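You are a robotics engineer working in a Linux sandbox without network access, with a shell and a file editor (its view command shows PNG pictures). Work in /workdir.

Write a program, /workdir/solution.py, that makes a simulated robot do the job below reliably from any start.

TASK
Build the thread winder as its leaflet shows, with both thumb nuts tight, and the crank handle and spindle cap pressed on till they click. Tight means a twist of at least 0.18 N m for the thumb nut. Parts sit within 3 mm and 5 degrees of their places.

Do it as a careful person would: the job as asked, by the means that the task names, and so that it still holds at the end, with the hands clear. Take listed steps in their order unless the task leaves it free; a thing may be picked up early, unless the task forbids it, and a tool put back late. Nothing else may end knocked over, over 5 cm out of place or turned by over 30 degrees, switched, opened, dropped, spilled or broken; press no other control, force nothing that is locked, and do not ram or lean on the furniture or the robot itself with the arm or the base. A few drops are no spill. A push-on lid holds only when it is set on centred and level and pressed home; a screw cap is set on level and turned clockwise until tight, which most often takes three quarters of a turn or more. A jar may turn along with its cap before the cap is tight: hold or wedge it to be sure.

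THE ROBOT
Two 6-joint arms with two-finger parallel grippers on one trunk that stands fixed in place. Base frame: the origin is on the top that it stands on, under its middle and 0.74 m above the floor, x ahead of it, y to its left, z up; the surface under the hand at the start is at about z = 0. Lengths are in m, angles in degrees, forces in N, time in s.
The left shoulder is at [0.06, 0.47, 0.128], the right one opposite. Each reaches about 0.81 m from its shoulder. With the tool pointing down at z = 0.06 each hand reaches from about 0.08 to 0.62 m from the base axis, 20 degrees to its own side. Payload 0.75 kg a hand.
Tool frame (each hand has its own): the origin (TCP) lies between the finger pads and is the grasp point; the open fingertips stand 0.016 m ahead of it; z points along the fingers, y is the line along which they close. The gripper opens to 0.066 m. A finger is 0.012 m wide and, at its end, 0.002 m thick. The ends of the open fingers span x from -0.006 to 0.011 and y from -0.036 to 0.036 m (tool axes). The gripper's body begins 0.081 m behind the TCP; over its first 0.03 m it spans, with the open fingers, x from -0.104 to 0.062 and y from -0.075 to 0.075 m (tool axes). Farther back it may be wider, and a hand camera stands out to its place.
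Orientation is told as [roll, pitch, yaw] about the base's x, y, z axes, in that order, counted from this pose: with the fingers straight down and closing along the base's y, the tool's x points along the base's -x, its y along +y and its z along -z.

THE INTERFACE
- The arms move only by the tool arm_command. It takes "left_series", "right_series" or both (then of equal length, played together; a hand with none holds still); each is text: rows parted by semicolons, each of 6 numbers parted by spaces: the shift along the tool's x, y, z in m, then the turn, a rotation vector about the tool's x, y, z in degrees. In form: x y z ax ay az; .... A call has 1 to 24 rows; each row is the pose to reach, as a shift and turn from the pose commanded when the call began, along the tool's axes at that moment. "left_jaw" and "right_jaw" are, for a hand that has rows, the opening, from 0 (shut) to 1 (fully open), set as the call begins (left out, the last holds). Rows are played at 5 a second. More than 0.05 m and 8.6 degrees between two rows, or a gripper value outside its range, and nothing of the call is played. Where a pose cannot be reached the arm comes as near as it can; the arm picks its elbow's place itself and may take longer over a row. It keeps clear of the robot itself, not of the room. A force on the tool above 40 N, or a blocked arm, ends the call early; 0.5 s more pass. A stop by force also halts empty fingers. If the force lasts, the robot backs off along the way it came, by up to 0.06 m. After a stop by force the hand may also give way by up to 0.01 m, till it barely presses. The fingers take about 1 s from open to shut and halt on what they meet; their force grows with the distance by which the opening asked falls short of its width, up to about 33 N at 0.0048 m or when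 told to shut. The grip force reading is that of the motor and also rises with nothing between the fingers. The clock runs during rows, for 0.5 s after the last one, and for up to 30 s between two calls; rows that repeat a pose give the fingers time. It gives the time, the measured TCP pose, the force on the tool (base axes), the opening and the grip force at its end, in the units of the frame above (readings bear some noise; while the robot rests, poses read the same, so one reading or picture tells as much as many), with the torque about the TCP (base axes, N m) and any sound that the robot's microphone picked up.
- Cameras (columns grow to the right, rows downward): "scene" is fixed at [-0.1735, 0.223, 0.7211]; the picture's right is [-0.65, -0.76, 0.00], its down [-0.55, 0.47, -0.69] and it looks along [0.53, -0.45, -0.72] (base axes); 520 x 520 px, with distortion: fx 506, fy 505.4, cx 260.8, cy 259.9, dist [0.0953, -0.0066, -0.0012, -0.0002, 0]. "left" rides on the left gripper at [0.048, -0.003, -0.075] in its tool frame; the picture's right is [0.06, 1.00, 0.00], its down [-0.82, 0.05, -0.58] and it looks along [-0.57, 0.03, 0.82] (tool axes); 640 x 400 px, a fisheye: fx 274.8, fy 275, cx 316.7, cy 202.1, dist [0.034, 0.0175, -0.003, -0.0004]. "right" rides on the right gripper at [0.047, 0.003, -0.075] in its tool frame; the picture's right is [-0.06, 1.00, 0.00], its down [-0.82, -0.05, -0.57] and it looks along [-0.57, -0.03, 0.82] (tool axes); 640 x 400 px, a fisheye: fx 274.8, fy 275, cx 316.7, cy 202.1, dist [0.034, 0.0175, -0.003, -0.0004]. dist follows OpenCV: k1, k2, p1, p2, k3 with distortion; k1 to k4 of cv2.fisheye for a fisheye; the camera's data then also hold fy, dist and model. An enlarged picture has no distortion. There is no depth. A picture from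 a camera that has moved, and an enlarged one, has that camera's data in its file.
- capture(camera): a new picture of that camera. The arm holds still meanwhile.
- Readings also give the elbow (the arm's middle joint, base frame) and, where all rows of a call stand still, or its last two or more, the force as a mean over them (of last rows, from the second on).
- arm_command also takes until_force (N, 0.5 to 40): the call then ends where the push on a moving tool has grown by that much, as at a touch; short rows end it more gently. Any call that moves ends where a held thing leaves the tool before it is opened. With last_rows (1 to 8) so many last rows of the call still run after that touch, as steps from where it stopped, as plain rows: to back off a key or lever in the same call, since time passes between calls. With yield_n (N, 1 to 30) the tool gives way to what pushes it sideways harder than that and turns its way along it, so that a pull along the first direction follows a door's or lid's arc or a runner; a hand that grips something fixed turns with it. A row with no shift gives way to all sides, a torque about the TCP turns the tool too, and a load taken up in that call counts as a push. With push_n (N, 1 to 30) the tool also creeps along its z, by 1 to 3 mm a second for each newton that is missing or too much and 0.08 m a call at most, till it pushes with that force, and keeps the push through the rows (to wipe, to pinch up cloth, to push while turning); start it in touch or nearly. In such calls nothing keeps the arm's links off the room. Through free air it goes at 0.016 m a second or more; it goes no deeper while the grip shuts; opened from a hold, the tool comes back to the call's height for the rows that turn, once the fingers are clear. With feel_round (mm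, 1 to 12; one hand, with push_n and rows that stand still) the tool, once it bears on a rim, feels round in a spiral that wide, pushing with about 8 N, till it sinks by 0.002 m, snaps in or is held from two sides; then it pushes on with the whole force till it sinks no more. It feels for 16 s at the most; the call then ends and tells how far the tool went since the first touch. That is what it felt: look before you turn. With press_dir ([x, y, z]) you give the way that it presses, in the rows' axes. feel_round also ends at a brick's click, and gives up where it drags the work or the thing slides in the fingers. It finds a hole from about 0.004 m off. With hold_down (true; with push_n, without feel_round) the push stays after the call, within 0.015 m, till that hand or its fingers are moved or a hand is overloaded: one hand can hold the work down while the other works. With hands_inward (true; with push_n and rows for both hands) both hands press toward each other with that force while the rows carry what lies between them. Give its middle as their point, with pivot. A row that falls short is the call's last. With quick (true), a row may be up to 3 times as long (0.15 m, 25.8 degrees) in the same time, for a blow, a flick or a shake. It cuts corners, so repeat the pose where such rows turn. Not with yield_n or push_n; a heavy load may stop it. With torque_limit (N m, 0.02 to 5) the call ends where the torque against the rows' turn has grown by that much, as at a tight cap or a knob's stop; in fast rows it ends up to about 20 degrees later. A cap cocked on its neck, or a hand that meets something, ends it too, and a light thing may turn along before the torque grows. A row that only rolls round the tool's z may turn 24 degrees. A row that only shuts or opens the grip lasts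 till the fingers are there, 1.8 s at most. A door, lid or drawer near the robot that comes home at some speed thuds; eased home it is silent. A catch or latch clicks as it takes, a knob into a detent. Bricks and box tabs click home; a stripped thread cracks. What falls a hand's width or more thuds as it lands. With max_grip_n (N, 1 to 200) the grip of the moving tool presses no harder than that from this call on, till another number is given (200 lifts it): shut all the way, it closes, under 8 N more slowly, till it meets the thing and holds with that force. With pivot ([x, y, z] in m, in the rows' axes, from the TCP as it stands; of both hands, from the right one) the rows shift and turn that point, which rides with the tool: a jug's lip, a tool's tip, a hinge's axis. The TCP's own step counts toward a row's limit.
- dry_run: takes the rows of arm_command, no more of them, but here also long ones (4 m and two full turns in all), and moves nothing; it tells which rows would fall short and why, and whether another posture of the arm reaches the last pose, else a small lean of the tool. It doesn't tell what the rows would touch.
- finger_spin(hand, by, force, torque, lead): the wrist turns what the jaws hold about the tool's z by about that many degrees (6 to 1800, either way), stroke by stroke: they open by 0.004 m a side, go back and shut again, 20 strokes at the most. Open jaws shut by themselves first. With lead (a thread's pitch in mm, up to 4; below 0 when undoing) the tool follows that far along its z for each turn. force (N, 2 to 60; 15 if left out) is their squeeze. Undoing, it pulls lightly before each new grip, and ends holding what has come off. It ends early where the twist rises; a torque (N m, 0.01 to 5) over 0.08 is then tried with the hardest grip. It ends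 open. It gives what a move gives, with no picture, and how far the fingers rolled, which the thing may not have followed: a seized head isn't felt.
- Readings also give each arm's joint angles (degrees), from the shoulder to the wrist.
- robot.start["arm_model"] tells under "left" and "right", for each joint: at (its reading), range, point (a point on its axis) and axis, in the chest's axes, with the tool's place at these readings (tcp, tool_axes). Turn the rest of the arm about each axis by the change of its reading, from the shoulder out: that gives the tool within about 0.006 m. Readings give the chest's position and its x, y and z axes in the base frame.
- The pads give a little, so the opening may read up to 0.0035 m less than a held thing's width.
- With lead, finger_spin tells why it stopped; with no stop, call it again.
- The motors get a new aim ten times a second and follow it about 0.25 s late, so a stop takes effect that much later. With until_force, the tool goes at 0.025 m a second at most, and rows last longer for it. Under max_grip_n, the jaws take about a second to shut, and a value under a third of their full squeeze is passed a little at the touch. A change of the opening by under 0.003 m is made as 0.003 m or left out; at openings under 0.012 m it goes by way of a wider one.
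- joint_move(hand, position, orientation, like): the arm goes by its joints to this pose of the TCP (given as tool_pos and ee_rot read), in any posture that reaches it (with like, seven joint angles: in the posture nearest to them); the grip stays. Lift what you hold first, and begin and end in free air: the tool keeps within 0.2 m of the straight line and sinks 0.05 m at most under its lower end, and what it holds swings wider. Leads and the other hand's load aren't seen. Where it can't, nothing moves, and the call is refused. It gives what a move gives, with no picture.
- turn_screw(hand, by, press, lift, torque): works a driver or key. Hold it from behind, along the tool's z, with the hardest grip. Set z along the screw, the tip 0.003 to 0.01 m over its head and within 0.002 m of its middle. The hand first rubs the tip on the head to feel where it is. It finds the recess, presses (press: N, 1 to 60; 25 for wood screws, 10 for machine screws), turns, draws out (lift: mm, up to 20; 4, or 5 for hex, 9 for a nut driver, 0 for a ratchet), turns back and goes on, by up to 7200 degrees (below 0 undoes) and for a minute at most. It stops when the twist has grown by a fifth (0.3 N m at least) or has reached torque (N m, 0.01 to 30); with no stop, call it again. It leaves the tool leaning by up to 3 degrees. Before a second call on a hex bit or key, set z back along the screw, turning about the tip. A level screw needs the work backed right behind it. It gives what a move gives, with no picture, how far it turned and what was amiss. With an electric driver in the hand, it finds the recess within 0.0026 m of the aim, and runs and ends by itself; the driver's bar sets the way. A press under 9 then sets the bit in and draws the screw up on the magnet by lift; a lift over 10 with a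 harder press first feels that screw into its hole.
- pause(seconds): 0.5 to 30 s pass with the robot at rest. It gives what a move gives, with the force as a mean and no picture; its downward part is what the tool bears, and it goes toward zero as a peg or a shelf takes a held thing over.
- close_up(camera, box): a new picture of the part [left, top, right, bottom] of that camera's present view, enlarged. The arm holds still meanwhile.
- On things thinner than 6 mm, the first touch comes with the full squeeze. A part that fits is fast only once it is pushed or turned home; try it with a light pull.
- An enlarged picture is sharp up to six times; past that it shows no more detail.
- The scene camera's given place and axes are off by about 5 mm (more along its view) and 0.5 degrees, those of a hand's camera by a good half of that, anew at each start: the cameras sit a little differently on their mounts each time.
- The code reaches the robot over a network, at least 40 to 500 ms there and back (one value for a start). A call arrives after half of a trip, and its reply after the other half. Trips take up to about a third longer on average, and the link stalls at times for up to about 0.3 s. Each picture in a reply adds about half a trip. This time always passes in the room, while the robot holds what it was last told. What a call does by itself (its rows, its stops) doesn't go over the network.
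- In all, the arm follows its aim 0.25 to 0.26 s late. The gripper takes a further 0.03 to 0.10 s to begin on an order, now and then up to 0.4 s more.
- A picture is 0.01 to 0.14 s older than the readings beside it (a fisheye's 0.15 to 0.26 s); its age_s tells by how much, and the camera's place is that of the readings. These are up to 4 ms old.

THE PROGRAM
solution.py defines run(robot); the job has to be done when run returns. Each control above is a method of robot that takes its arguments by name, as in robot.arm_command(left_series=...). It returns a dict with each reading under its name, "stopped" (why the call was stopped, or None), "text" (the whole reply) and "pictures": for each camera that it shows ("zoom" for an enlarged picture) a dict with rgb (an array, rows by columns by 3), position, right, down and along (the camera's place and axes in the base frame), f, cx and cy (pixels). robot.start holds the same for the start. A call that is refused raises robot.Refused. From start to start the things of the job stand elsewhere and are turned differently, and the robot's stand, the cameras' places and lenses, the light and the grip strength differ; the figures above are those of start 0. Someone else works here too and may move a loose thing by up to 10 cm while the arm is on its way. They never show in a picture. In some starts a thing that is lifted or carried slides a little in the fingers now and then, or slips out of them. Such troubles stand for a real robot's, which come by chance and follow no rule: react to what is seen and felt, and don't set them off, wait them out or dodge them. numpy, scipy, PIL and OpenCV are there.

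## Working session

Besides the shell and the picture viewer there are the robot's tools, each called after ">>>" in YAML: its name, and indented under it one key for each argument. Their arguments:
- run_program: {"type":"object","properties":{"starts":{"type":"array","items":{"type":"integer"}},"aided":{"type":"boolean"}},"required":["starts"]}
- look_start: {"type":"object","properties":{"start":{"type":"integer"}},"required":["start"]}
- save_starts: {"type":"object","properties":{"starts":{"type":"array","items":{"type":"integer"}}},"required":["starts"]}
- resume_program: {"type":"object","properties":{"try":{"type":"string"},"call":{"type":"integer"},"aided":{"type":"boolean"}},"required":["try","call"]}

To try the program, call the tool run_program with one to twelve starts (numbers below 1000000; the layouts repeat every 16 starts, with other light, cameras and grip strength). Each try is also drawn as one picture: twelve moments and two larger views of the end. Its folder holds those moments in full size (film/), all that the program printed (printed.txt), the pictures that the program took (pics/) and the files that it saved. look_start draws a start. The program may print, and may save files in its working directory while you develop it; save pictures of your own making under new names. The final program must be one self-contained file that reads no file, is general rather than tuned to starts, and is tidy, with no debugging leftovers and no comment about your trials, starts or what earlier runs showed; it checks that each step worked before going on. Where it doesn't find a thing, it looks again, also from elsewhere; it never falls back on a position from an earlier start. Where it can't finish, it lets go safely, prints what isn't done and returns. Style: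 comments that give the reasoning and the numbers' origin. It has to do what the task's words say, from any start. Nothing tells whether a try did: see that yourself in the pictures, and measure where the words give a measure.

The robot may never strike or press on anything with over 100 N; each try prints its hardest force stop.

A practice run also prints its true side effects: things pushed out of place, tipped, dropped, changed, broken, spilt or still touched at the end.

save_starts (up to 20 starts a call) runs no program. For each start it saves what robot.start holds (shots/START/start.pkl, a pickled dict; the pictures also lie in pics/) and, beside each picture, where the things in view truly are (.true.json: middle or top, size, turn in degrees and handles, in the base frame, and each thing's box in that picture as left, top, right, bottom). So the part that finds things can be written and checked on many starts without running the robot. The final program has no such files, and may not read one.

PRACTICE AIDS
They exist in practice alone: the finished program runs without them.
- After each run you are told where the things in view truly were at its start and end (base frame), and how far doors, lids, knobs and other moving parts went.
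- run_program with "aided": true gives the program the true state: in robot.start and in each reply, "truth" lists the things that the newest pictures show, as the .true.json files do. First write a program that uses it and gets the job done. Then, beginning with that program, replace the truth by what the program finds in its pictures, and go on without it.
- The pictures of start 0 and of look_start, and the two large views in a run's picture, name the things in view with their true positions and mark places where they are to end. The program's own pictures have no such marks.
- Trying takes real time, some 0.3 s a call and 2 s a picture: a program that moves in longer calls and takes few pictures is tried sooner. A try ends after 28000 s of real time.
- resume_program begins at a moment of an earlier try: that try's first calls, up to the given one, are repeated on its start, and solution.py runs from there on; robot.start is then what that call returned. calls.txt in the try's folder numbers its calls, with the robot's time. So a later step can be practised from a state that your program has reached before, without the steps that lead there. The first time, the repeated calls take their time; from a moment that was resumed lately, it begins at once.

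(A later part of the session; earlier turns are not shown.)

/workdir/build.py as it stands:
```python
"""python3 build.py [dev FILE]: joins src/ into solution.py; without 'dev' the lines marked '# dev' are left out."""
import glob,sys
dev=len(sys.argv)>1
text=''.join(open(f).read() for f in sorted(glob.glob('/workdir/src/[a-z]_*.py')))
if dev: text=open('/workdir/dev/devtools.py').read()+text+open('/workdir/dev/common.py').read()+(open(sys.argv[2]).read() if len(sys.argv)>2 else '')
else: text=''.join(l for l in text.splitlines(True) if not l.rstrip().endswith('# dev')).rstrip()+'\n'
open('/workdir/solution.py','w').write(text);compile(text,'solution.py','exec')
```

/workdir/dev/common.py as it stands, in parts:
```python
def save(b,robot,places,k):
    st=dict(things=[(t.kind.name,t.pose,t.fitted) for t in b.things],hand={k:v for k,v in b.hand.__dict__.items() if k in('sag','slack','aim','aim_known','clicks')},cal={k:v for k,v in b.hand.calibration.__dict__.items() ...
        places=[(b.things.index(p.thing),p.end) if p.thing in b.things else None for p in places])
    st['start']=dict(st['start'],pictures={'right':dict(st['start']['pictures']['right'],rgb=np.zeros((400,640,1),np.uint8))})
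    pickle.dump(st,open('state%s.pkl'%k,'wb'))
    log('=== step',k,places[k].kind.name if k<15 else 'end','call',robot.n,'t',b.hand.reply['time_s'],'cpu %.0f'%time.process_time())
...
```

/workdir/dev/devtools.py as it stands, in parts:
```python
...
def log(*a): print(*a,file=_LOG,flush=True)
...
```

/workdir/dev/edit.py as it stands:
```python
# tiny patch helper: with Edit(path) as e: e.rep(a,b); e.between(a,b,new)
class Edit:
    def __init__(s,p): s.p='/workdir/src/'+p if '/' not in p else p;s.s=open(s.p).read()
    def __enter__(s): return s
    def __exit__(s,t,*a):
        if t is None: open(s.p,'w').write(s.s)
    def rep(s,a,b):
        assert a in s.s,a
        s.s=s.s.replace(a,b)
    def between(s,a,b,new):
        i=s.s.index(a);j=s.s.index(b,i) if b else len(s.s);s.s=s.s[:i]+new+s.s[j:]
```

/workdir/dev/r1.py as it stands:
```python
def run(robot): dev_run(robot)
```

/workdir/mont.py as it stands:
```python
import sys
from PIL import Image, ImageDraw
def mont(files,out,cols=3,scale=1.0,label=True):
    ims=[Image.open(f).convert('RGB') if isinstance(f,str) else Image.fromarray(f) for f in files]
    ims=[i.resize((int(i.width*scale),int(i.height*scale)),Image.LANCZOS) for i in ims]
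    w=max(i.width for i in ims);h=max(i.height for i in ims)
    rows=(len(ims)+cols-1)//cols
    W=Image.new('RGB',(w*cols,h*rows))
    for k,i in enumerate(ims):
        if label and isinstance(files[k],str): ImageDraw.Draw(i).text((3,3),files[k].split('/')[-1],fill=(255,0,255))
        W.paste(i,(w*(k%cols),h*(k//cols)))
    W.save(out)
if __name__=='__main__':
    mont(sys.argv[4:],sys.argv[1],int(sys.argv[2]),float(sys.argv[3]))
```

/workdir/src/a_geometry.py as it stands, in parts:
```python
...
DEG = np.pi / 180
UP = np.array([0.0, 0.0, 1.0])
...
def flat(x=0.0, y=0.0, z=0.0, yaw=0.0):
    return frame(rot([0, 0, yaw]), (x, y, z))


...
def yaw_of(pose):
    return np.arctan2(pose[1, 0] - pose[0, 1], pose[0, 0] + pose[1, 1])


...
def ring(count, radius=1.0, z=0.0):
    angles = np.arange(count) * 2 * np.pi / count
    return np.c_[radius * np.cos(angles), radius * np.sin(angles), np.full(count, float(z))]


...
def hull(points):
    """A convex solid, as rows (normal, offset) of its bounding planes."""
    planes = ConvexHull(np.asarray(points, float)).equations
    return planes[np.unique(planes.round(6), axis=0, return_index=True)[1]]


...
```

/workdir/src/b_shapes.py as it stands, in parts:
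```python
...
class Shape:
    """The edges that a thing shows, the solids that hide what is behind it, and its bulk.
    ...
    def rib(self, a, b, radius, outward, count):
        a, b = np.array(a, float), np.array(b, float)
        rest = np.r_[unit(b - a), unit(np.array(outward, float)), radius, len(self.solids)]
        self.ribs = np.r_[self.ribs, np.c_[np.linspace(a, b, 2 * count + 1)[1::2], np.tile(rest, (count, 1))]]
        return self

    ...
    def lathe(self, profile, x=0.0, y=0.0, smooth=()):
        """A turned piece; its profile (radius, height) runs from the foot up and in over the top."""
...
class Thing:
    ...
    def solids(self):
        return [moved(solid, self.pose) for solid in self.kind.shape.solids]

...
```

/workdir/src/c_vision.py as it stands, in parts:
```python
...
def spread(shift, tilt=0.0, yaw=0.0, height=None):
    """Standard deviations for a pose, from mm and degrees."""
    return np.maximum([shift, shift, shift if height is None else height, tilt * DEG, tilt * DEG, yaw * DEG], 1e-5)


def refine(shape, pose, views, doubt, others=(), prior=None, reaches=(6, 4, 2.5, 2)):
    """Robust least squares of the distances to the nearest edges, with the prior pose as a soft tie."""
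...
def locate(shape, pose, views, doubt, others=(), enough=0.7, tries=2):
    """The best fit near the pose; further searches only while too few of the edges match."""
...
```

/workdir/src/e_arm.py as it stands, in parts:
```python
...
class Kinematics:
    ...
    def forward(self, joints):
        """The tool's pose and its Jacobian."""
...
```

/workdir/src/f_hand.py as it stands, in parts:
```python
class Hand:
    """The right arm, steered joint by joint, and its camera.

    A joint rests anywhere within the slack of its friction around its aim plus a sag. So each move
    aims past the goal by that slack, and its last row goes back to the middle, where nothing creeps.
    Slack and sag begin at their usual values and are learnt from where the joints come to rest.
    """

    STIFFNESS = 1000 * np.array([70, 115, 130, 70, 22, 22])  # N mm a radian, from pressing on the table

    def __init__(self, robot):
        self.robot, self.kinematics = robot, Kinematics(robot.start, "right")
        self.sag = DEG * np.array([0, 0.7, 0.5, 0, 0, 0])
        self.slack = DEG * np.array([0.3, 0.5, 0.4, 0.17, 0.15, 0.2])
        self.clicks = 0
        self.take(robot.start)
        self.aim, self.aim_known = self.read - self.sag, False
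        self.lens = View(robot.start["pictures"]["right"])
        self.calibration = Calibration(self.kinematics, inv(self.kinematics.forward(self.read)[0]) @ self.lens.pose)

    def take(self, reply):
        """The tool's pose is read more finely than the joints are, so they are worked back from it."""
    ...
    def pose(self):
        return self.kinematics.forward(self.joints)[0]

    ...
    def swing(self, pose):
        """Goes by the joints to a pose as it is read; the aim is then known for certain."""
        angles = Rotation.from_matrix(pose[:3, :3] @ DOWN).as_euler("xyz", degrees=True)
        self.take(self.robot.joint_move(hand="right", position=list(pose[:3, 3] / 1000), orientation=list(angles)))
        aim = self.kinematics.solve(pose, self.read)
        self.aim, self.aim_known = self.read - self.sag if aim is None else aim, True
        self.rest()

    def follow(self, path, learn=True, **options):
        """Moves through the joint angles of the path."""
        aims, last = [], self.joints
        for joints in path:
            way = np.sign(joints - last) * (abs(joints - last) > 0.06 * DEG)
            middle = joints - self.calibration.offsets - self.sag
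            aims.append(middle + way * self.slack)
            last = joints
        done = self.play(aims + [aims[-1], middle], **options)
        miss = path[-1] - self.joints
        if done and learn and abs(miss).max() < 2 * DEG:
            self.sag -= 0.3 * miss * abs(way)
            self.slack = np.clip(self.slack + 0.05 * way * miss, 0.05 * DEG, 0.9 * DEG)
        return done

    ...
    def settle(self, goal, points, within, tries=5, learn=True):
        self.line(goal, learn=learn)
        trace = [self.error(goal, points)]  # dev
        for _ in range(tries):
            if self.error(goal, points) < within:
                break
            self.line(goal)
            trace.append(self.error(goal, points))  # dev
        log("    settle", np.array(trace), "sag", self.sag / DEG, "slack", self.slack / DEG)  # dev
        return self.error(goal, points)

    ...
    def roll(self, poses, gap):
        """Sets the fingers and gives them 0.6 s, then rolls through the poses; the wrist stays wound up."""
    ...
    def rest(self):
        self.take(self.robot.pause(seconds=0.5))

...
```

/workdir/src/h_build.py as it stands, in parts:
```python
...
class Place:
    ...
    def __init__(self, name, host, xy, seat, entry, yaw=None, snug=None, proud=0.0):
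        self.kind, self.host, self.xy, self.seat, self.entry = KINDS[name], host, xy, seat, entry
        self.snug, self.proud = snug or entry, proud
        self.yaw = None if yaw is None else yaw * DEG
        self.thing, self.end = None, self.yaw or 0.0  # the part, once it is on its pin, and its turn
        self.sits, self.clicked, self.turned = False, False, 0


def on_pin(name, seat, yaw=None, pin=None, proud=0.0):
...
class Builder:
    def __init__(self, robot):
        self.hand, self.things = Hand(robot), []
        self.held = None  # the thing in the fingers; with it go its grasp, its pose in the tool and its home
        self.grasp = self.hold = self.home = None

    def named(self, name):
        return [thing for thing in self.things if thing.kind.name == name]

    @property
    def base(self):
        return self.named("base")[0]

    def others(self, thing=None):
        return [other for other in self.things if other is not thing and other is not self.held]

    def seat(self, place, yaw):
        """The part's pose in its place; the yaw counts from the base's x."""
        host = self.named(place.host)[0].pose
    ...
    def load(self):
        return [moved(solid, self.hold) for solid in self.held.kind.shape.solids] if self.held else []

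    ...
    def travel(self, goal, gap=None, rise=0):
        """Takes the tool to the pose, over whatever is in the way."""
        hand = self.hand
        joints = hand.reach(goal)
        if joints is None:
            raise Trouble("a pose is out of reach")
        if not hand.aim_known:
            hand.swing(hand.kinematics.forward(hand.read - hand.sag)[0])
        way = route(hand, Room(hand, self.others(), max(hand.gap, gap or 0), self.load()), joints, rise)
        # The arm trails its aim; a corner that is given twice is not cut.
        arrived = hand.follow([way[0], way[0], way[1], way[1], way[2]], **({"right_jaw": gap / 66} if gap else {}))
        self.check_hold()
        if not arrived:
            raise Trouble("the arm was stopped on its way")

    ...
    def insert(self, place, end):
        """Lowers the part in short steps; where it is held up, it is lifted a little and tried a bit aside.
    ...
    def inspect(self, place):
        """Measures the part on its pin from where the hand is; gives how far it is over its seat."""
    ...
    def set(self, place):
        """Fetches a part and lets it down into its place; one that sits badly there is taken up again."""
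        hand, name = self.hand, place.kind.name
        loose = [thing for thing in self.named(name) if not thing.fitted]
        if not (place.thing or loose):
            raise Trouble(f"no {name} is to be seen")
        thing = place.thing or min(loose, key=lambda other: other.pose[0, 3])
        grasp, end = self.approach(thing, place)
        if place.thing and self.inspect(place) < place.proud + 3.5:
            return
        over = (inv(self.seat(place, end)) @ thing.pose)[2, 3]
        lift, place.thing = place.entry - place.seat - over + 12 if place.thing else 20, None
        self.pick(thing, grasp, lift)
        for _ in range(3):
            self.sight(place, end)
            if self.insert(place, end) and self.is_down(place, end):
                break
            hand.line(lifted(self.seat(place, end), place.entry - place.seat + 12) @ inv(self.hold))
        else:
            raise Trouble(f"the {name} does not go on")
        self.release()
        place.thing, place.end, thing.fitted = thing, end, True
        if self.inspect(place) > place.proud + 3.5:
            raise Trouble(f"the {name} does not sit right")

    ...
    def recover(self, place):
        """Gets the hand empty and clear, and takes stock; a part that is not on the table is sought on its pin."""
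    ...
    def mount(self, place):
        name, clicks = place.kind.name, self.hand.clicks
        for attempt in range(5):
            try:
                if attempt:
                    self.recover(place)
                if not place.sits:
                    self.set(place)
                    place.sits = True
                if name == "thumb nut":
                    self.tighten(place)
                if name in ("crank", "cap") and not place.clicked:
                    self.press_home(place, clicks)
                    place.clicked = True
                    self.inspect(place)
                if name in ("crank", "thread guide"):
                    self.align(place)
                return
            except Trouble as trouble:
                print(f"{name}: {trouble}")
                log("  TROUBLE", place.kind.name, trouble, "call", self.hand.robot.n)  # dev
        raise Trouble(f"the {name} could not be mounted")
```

```bash
cd /workdir; awk '/=== step 6 /,/=== step 7 /' runs/044_start79/log.txt | grep -E "play|settle|tight|stroke" | sed 's/  */ /g' | cut -c1-130 | awk 'NR>18' | awk 'NR<14 || NR%9==0 || /settle|tight/' | head -60
```

```text
 stroke runs [(-172, 170)]
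 play 13 t 445.9 F [1.8, 5.2, 0.8] gap 33.2 off [-0.11 -0.08 -0.28 0.05 -0.15 0.27] 
 play 5 t 447.6 F [-1.5, -2.6, -1.3] gap 33.2 off [-0.06 -0.03 -0.14 -0.11 0.14 0.14] 
 play 3 t 448.9 F [0.2, -0.7, -1.3] gap 33.2 off [-0.08 -0.05 -0.11 -0.08 -0.01 0.11] 
 play 3 t 450.1 F [1.3, 2.8, -0.3] gap 33.2 off [-0.06 0.01 -0.21 -0.11 0.16 -0.06] 
 play 3 t 451.4 F [0.4, 0.4, -0.1] gap 33.2 off [-0.05 -0.01 -0.14 -0.14 0.25 -0.04] 
 play 3 t 452.7 F [2.4, 3.5, 0.2] gap 33.2 off [-0.01 -0.02 -0.12 -0.14 -0.12 -0. ] 
 play 3 t 454.0 F [2.9, 5.4, -0.5] gap 33.2 off [-0.06 0.01 -0.13 0.04 0.11 -0.03] 
 settle [0.95 1.18 1.06 0.88 1.31 0.53] sag [-0.04 1.09 0.26 -0.07 0.15 0.14] slack [0.33 0.7 0.44 0.11 0.11 0.27]
 play 22 t 459.4 F [4.2, 6.0, 3.1] gap 25.9 off [ 0.02 0.02 -0.15 0.04 0.17 -0.32] 
 play 22 t 464.7 F [0.6, 0.7, -0.4] gap 33.8 off [-0.45 0.07 -0.12 0.07 0.26 0.34] 
 play 3 t 466.0 F [2.5, 4.1, -0.8] gap 33.8 off [-0.05 -0.05 0.16 -0.11 -0.15 0.05] 
 settle [0.83] sag [-0.05 1.07 0.3 -0.11 0.11 0.15] slack [0.33 0.7 0.43 0.11 0.1 0.28]
 settle [1.03 0.59] sag [-0.11 1.12 0.22 -0.03 0.11 0.13] slack [0.34 0.71 0.45 0.12 0.1 0.28]
 settle [1.31 1.11 0.9 ] sag [-0.12 1.12 0.22 -0.01 0.15 0.1 ] slack [0.33 0.7 0.45 0.13 0.11 0.28]
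 play 3 t 505.9 F [2.5, 4.3, -0.6] gap 34.0 off [-0.03 -0.01 0.1 -0.05 -0.05 -0.17] 
 settle [0.61] sag [-0.13 1.12 0.22 -0.01 0.14 0.1 ] slack [0.34 0.7 0.45 0.13 0.11 0.28]
 settle [2.81 0.77] sag [-0.2 1.12 0.33 -0.01 0.14 -0.01] slack [0.35 0.7 0.42 0.13 0.11 0.3 ]
 play 3 t 531.0 F [-1.6, -1.3, -0.9] gap 33.5 off [ 0.3 -0.06 -0.02 -0.08 0.26 0.08] 
 settle [2.14 0.43] sag [-0.12 1.12 0.33 0. 0.14 0.03] slack [0.33 0.7 0.42 0.11 0.11 0.3 ]
 settle [0.93] sag [-0.15 1.12 0.33 0. 0.02 0.03] slack [0.34 0.7 0.42 0.11 0.13 0.3 ]
 play 3 t 556.5 F [0.4, 0.1, -0.7] gap 34.0 off [ 0.22 -0.07 0.08 -0.14 0.09 0.03] 
 settle [1.41 0.55] sag [-0.05 1.07 0.39 -0.02 -0.02 0.04] slack [0.33 0.7 0.43 0.12 0.13 0.3 ]
 settle [0.67] sag [-0.08 1.09 0.37 -0.01 -0.02 0.04] slack [0.34 0.7 0.43 0.12 0.13 0.3 ]
 play 3 t 581.8 F [-0.2, 1.6, -2.1] gap 33.8 off [-0.11 0.04 0.15 0.07 0.02 -0.4 ] 
 settle [1.23 1.08 1.03] sag [-0.1 1.09 0.43 0.06 0.04 -0.11] slack [0.34 0.7 0.42 0.13 0.14 0.29]
 settle [1.85 1. ] sag [-0.17 1.09 0.44 0.07 0.01 -0.24] slack [0.35 0.7 0.42 0.13 0.12 0.27]
 play 22 t 603.2 F [2.0, 3.2, 0.6] gap 25.7 off [ 0. 0.08 -0.21 -0.05 0.12 -0.3 ] 
 settle [0.73] sag [-0.14 1.04 0.5 0.07 -0.06 -0.18] slack [0.35 0.7 0.41 0.13 0.11 0.28]
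 settle [1.11 0.61] sag [-0.1 1.04 0.52 0.07 -0.06 -0.17] slack [0.34 0.7 0.4 0.13 0.11 0.28]
 play 22 t 628.3 F [1.5, 3.4, 2.6] gap 25.1 off [ 0.08 -0.03 -0.14 -0.05 0.16 -0.33] 
 settle [1.38 1.04 0.7 ] sag [-0.19 1.04 0.56 0.07 -0.06 -0.16] slack [0.36 0.7 0.37 0.13 0.09 0.27]
 settle [0.57] sag [-0.2 1.07 0.48 0.1 -0.06 -0.17] slack [0.36 0.7 0.38 0.14 0.09 0.27]
 settle [1.43 1.53 0.89] sag [-0.15 1.09 0.41 0.1 -0.03 -0.09] slack [0.34 0.71 0.38 0.14 0.09 0.26]
 play 1 t 667.5 F [-0.1, -0.6, -0.3] gap 25.4 off [ 0.14 -0.18 0.1 -0.22 -0.3 -0.48] 
 play 1 t 675.4 F [1.0, 1.9, 0.1] gap 25.4 off [ 0.13 -0.15 0.02 -0.24 -0.2 -0.29] 
 play 3 t 688.3 F [1.1, 2.9, -1.1] gap 34.3 off [ 0.3 -0.12 0.14 -0.17 -0.13 0.22] 
 settle [1.73 1.51 1.21] sag [-0.05 0.98 0.56 0.08 -0.01 -0.14] slack [0.33 0.71 0.39 0.14 0.08 0.25]
 play 1 t 697.1 F [-3.7, -6.7, 1.2] gap 25.1 off [ 0.05 -0.28 0.2 -0.12 -0.12 -0.42] 
 play 1 t 705.4 F [0.7, 1.9, 2.1] gap 25.1 off [ 0.11 -0.09 -0.04 -0.04 0.19 -0.38] 
 settle [2.48 1.88 1.34] sag [-0.3 1.08 0.48 0.19 -0.05 -0.22] slack [0.37 0.73 0.41 0.16 0.08 0.27]
 play 1 t 726.9 F [-0.5, 0.5, 0.8] gap 25.4 off [ 0.09 -0.07 0.03 -0.13 0.04 -0.48] 
 play 1 t 735.0 F [1.2, 2.7, 1.5] gap 25.4 off [ 0.08 0.23 -0.4 0.02 0.51 -0.95] 
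 settle [1.25 0.6 ] sag [-0.4 1.12 0.43 0.26 -0.02 -0.33] slack [0.39 0.74 0.41 0.17 0.08 0.26]
 play 1 t 748.0 F [-1.7, -4.5, 0.0] gap 25.9 off [ 0.08 -0.22 0.25 -0.39 -0.12 -0.77] 
 tight 2190
```

```bash
cd /workdir; cat > /tmp/t.py <<'EOF'
import glob,re,numpy as np,pickle
np.set_printoptions(suppress=True,precision=2,linewidth=200)
S=[];K=[]
for d in sorted(glob.glob('runs/04[234]_*')):
    t=open(d+'/log.txt').read();a=t.index('=== step 2 ');b=t.index('=== step 6 ')
    m=re.findall(r'sag \[(.*?)\] slack \[(.*?)\]',t[a:b])
    S.append(np.mean([np.fromstring(x[0],sep=' ') for x in m],0));K.append(np.mean([np.fromstring(x[1],sep=' ') for x in m],0))
S=np.array(S);K=np.array(K)
print('sag',S.mean(0),S.std(0));print('slack',K.mean(0),K.std(0),K.min(0),K.max(0))
# settle outcomes by step
R={}
for d in sorted(glob.glob('runs/04[234]_*')):
    for blk in open(d+'/log.txt').read().split('=== step ')[1:]:
        k=int(blk.split()[0])
        for x in re.findall(r'settle \[(.*?)\]',blk): R.setdefault(k,[]).append(np.fromstring(x,sep=' '))
for k in R: print(k,len(R[k]),'first %.2f'%np.median([r[0] for r in R[k]]),'later %.2f'%np.median(np.concatenate([r[2:] for r in R[k]]+[[]])),'last90 %.2f'%np.percentile([r[-1] for r in R[k]],90),'tries %.1f'%np.mean([len(r) for r in R[k]]))
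EOF
python3 /tmp/t.py 2>&1 | grep -v Warn
```

```text
sag [-0.02  1.01  0.57 -0.02  0.01 -0.03] [0.06 0.1  0.1  0.04 0.07 0.06]
slack [0.31 0.75 0.47 0.16 0.19 0.22] [0.02 0.05 0.06 0.04 0.07 0.04] [0.27 0.65 0.35 0.07 0.07 0.14] [0.36 0.84 0.6  0.25 0.34 0.29]
0 56 first 0.99 later 0.92 last90 0.92 tries 3.2
1 50 first 1.52 later 1.09 last90 1.49 tries 4.1
2 48 first 1.48 later 1.11 last90 0.97 tries 4.0
3 61 first 1.21 later 0.99 last90 1.28 tries 3.5
4 81 first 1.48 later 0.92 last90 2.03 tries 2.8
5 49 first 1.41 later 0.93 last90 1.05 tries 3.3
6 528 first 1.14 later 0.83 last90 1.00 tries 2.0
7 921 first 0.85 later 0.89 last90 0.96 tries 1.6
8 60 first 1.36 later 0.89 last90 1.04 tries 3.0
9 81 first 1.17 later 0.98 last90 1.00 tries 3.2
10 71 first 0.97 later 0.78 last90 0.83 tries 2.4
11 50 first 1.17 later 0.99 last90 0.92 tries 3.4
12 51 first 1.39 later 1.13 last90 1.09 tries 3.8
13 49 first 1.26 later 0.92 last90 0.95 tries 2.9
14 52 first 1.27 later 1.10 last90 1.62 tries 3.8
```

```bash
cd /workdir; cat > /tmp/t.py <<'EOF'
exec(open('/workdir/dev/load.py').read())
D=pickle.load(open('dev/guides.pkl','rb'))
def gs(R=6.93,r=1.9,zc=61.25,F=8.9,f2=5.95,w=1.95,z1=15.5,z2=20.5,z3=23.5):
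    shape = Shape().lathe([(F, 0), (F, z1), (F, z2), (f2, z3)])
    shape.lathe([(w, z3), (w, 52.5)], smooth=[0, 1])
    middle, spokes = zc * UP, ring(12)[:, ::-1]
    for u, v in zip(spokes, np.roll(spokes, 1, 0)):
        for outward in (u + v, -u - v, (1, 0, 0), (-1, 0, 0)):
            shape.rib(middle + R * u, middle + R * v, r, outward, 4)
        shape.solids.append(hull([middle + (R + a) * spoke + (x, 0, 0) for spoke in (u, v) for a, x, _ in ring(8, 1.75)]))
    return shape
S=gs();P0=[]
for s,tag,v,P,T in D:
    d=spread(1,1.5,6,1.5);P0.append(locate(S,P@flat(yaw=yaw_of(inv(P)@T)),[v],d).pose)
def ev(**k):
    S=gs(**k);o=[]
    for (s,tag,v,P,T),p in zip(D,P0):
        f=refine(S,p,[v],spread(1,1,3,4),reaches=(4,2.5,2,2));o.append((f.share,f.pose[2,3]-(16 if tag=='placed' else p[2,3])))
    o=np.array(o);return o[0::2,0].mean(),o[1::2,0].mean(),o[0::2,1].mean(),o[0::2,1].std(),o[1::2,1].mean()
base=dict(R=6.93,r=1.9,zc=61.25,F=8.9,f2=5.95,w=1.95,z1=15.5,z2=20.5,z3=23.5)
print(np.array(ev()))
for it in range(2):
  for k in base:
    st={'zc':0.3,'z1':0.4,'z2':0.3,'z3':0.3}.get(k,0.06)
    c=[(ev(**{**base,k:base[k]+j*st}),base[k]+j*st) for j in (-1,0,1,2)]
    b=max(c,key=lambda x:x[0][0]+x[0][1]-0.02*abs(x[0][2]));base[k]=round(b[1],2);print(k,base[k],np.array(b[0]).round(3))
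EOF
python3 /tmp/t.py
```

```text
[ 0.8   0.74  2.86  0.93 -0.01]
R 6.93 [ 0.8   0.73  2.86  0.93 -0.01]
r 1.9 [ 0.8   0.73  2.86  0.93 -0.01]
zc 61.55 [ 0.8   0.74  2.83  0.93 -0.19]
F 8.9 [ 0.8   0.74  2.83  0.93 -0.19]
f2 5.95 [ 0.8   0.74  2.83  0.93 -0.19]
w 1.95 [ 0.8   0.74  2.83  0.93 -0.19]
z1 15.5 [ 0.8   0.74  2.83  0.93 -0.19]
z2 20.5 [ 0.8   0.74  2.83  0.93 -0.19]
z3 23.5 [ 0.8   0.74  2.83  0.93 -0.19]
R 6.93 [ 0.8   0.74  2.83  0.93 -0.19]
r 1.9 [ 0.8   0.74  2.83  0.93 -0.19]
zc 61.55 [ 0.8   0.74  2.83  0.93 -0.19]
F 8.9 [ 0.8   0.74  2.83  0.93 -0.19]
f2 5.95 [ 0.8   0.74  2.83  0.93 -0.19]
w 1.95 [ 0.8   0.74  2.83  0.93 -0.19]
z1 15.5 [ 0.8   0.74  2.83  0.93 -0.19]
z2 20.5 [ 0.8   0.74  2.83  0.93 -0.19]
z3 23.5 [ 0.8   0.74  2.83  0.93 -0.19]
```

```bash
cd /workdir; cat > /tmp/t.py <<'EOF'
import glob,re,numpy as np,pickle,sys
np.set_printoptions(suppress=True,precision=2,linewidth=200)
R={};Dn={};F={}
for d in sorted(sum([glob.glob('runs/%s_*'%a) for a in sys.argv[1:]],[])):
    for blk in open(d+'/log.txt').read().split('=== step ')[1:]:
        k=' '.join(blk.split()[:2])
        for x in re.findall(r'placed [a-z ]*\[(.*?)\]',blk)[:1]: R.setdefault(k,[]).append(np.fromstring(x,sep=' '))
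        for x in re.findall(r'\n  down \[(.*?)\]',blk): Dn.setdefault(k,[]).append(np.fromstring(x,sep=' '))
        for n,x in re.findall(r'fit ([a-z ]*?) \d share (\S+)',blk): F.setdefault(n,[]).append(float(x))
for k in R:
    r=np.array(R[k]);d=np.array(Dn[k]);print('%-10s placed z %.1f sd %.1f max %.1f | xy max %.1f tilt max %.1f | down n %d z %.1f max %.1f tilt max %.1f'%(k,r[:,2].mean(),r[:,2].std(),r[:,2].max(),np.hypot(*r[:,:2].T).max(),np.hypot(*r[:,3:5].T).max(),len(d),np.median(d[:,2]),d[:,2].max(),np.hypot(*d[:,3:5].T).max()))
for n in F: print(n,len(F[n]),np.percentile(F[n],[0,2,10,50]))
EOF
cp /tmp/t.py dev/stats.py; python3 /tmp/t.py 042 043 044 2>&1 | grep -v Warn
```

```text
0 red      placed z 1.1 sd 0.4 max 2.0 | xy max 0.6 tilt max 0.6 | down n 24 z 0.6 max 2.3 tilt max 5.3
1 green    placed z 0.8 sd 0.3 max 1.3 | xy max 1.2 tilt max 0.7 | down n 24 z 0.7 max 1.3 tilt max 3.1
2 white    placed z 0.5 sd 0.3 max 1.2 | xy max 1.2 tilt max 0.8 | down n 24 z 0.3 max 0.8 tilt max 0.4
3 sleeve   placed z 0.7 sd 0.4 max 1.5 | xy max 0.7 tilt max 0.6 | down n 24 z 0.1 max 0.8 tilt max 1.2
4 sleeve   placed z 0.7 sd 0.3 max 1.5 | xy max 0.7 tilt max 0.6 | down n 24 z 0.7 max 1.6 tilt max 4.1
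5 bridge   placed z 0.2 sd 0.5 max 1.4 | xy max 1.4 tilt max 0.8 | down n 24 z -0.1 max 1.6 tilt max 0.7
6 thumb    placed z 7.2 sd 0.4 max 8.7 | xy max 0.8 tilt max 0.6 | down n 24 z 6.5 max 7.5 tilt max 6.2
7 thumb    placed z 7.2 sd 0.5 max 8.7 | xy max 0.4 tilt max 0.8 | down n 24 z 7.0 max 8.1 tilt max 0.5
8 core     placed z 0.8 sd 0.5 max 1.8 | xy max 1.6 tilt max 0.7 | down n 24 z 0.9 max 2.1 tilt max 0.7
9 crank    placed z 1.8 sd 0.9 max 5.4 | xy max 2.0 tilt max 7.8 | down n 25 z 1.6 max 8.4 tilt max 12.6
10 cap     placed z 1.6 sd 0.4 max 2.2 | xy max 1.8 tilt max 1.2 | down n 24 z 1.6 max 3.0 tilt max 5.2
11 tension placed z 0.9 sd 0.5 max 1.7 | xy max 0.4 tilt max 0.8 | down n 24 z 0.4 max 1.3 tilt max 7.1
12 tension placed z 1.2 sd 0.3 max 1.9 | xy max 0.4 tilt max 0.8 | down n 24 z 0.6 max 1.1 tilt max 1.3
13 thread  placed z 1.9 sd 0.5 max 2.9 | xy max 1.3 tilt max 1.1 | down n 24 z 1.3 max 1.9 tilt max 0.8
14 spool   placed z 1.2 sd 1.0 max 3.6 | xy max 1.3 tilt max 1.2 | down n 24 z 1.1 max 2.5 tilt max 1.5
red gear 127 [0.09 0.23 0.73 0.84]
base 788 [0.45 0.64 0.71 0.82]
green gear 150 [0.36 0.52 0.71 0.84]
white gear 98 [0.17 0.53 0.69 0.78]
sleeve 197 [0.18 0.54 0.76 0.86]
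bridge 96 [0.8  0.83 0.87 0.98]
thumb nut 220 [0.13 0.57 0.75 0.85]
core 98 [0.7  0.8  0.82 0.89]
crank 135 [0.21 0.34 0.66 0.85]
cap 120 [0.5  0.75 0.83 0.89]
tension disc 195 [0.31 0.72 0.79 0.89]
thread guide 99 [0.59 0.61 0.69 0.75]
spool 102 [0.24 0.52 0.62 0.7 ]
```

```bash
cd /workdir; cat > /tmp/p.py <<'EOF'
import sys;sys.path.insert(0,'dev')
from edit import Edit
with Edit('f_hand.py') as e:
    e.rep('''    Slack and sag begin at their usual values and are learnt from where the joints come to rest.
    """

''','''    The sag changes with posture and load, and is learnt from where the joints come to rest.
    """

    SLACK = DEG * np.array([0.3, 0.6, 0.42, 0.15, 0.15, 0.2])  # half the gap between rests from either side
    SAG = DEG * np.array([0, 1.0, 0.55, 0, 0, 0])  # the middle of that gap, on average over the table
''')
    e.rep('''        self.sag = DEG * np.array([0, 0.7, 0.5, 0, 0, 0])
        self.slack = DEG * np.array([0.3, 0.5, 0.4, 0.17, 0.15, 0.2])
        self.clicks = 0
        self.take(robot.start)
        self.aim, self.aim_known = self.read - self.sag, False
''','''        self.clicks = 0
        self.take(robot.start)
        self.forget_aim()
''')
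    e.rep('''    @property
    def joints(self):''','''    def forget_aim(self):
        """Rows count from the robot's own aim, which no reading tells; stops and many grips shift it."""
        self.sag = self.SAG
        self.aim, self.aim_known = self.read - self.sag, False

    @property
    def joints(self):''')
    e.rep('''                self.aim, self.aim_known = self.read - self.sag, False
                return False''','''                self.forget_aim()
                return False''')
    e.rep('''        self.take(self.robot.joint_move(hand="right", position=list(pose[:3, 3] / 1000), orientation=list(angles)))
''','''        self.take(self.robot.joint_move(hand="right", position=list(pose[:3, 3] / 1000), orientation=list(angles),
                                        like=self.reply["right_joint angles"]))
''')
    e.rep('''            self.sag -= 0.3 * miss * abs(way)
            self.slack = np.clip(self.slack + 0.05 * way * miss, 0.05 * DEG, 0.9 * DEG)
''','''            self.sag = self.sag - 0.3 * miss * abs(way)
''')
    e.rep('''"sag", self.sag / DEG, "slack", self.slack / DEG)''','''"sag", self.sag / DEG)''')
    e.rep('self.slack','self.SLACK')
with Edit('h_build.py') as e:
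    e.rep('''        self.sits, self.clicked, self.turned = False, False, 0
''','''        self.sits, self.clicked, self.turned = False, False, 0
        self.highest = proud + 5  # seen from above, a seated part measures up to 3.5 too high
''')
    e.rep('self.inspect(place) < place.proud + 3.5','self.inspect(place) < place.highest')
    e.rep('self.inspect(place) > place.proud + 3.5','self.inspect(place) > place.highest')
    e.rep('''                    self.recover(place)
''','''                    self.recover(place)
                self.hand.forget_aim()
''')
    e.rep('''            except Trouble as trouble:
                print(f"{name}: {trouble}")''','''            except (Trouble, self.hand.robot.Refused) as trouble:
                print(f"{name}: {trouble}")''')
    e.rep("hand.swing(hand.kinematics.forward(hand.read - hand.sag)[0])","hand.swing(hand.kinematics.forward(hand.aim)[0])")
with Edit('/workdir/dev/common.py') as e:
    e.rep("('sag','slack','aim'","('sag','aim'")
EOF
python3 /tmp/p.py; grep -n "aim_known" src/*; python3 build.py dev dev/r1.py
```

```text
src/f_hand.py:35:        self.aim, self.aim_known = self.read - self.sag, False
src/f_hand.py:83:        self.aim, self.aim_known = self.read - self.sag if aim is None else aim, True
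src/h_build.py:167:        if not hand.aim_known:
```

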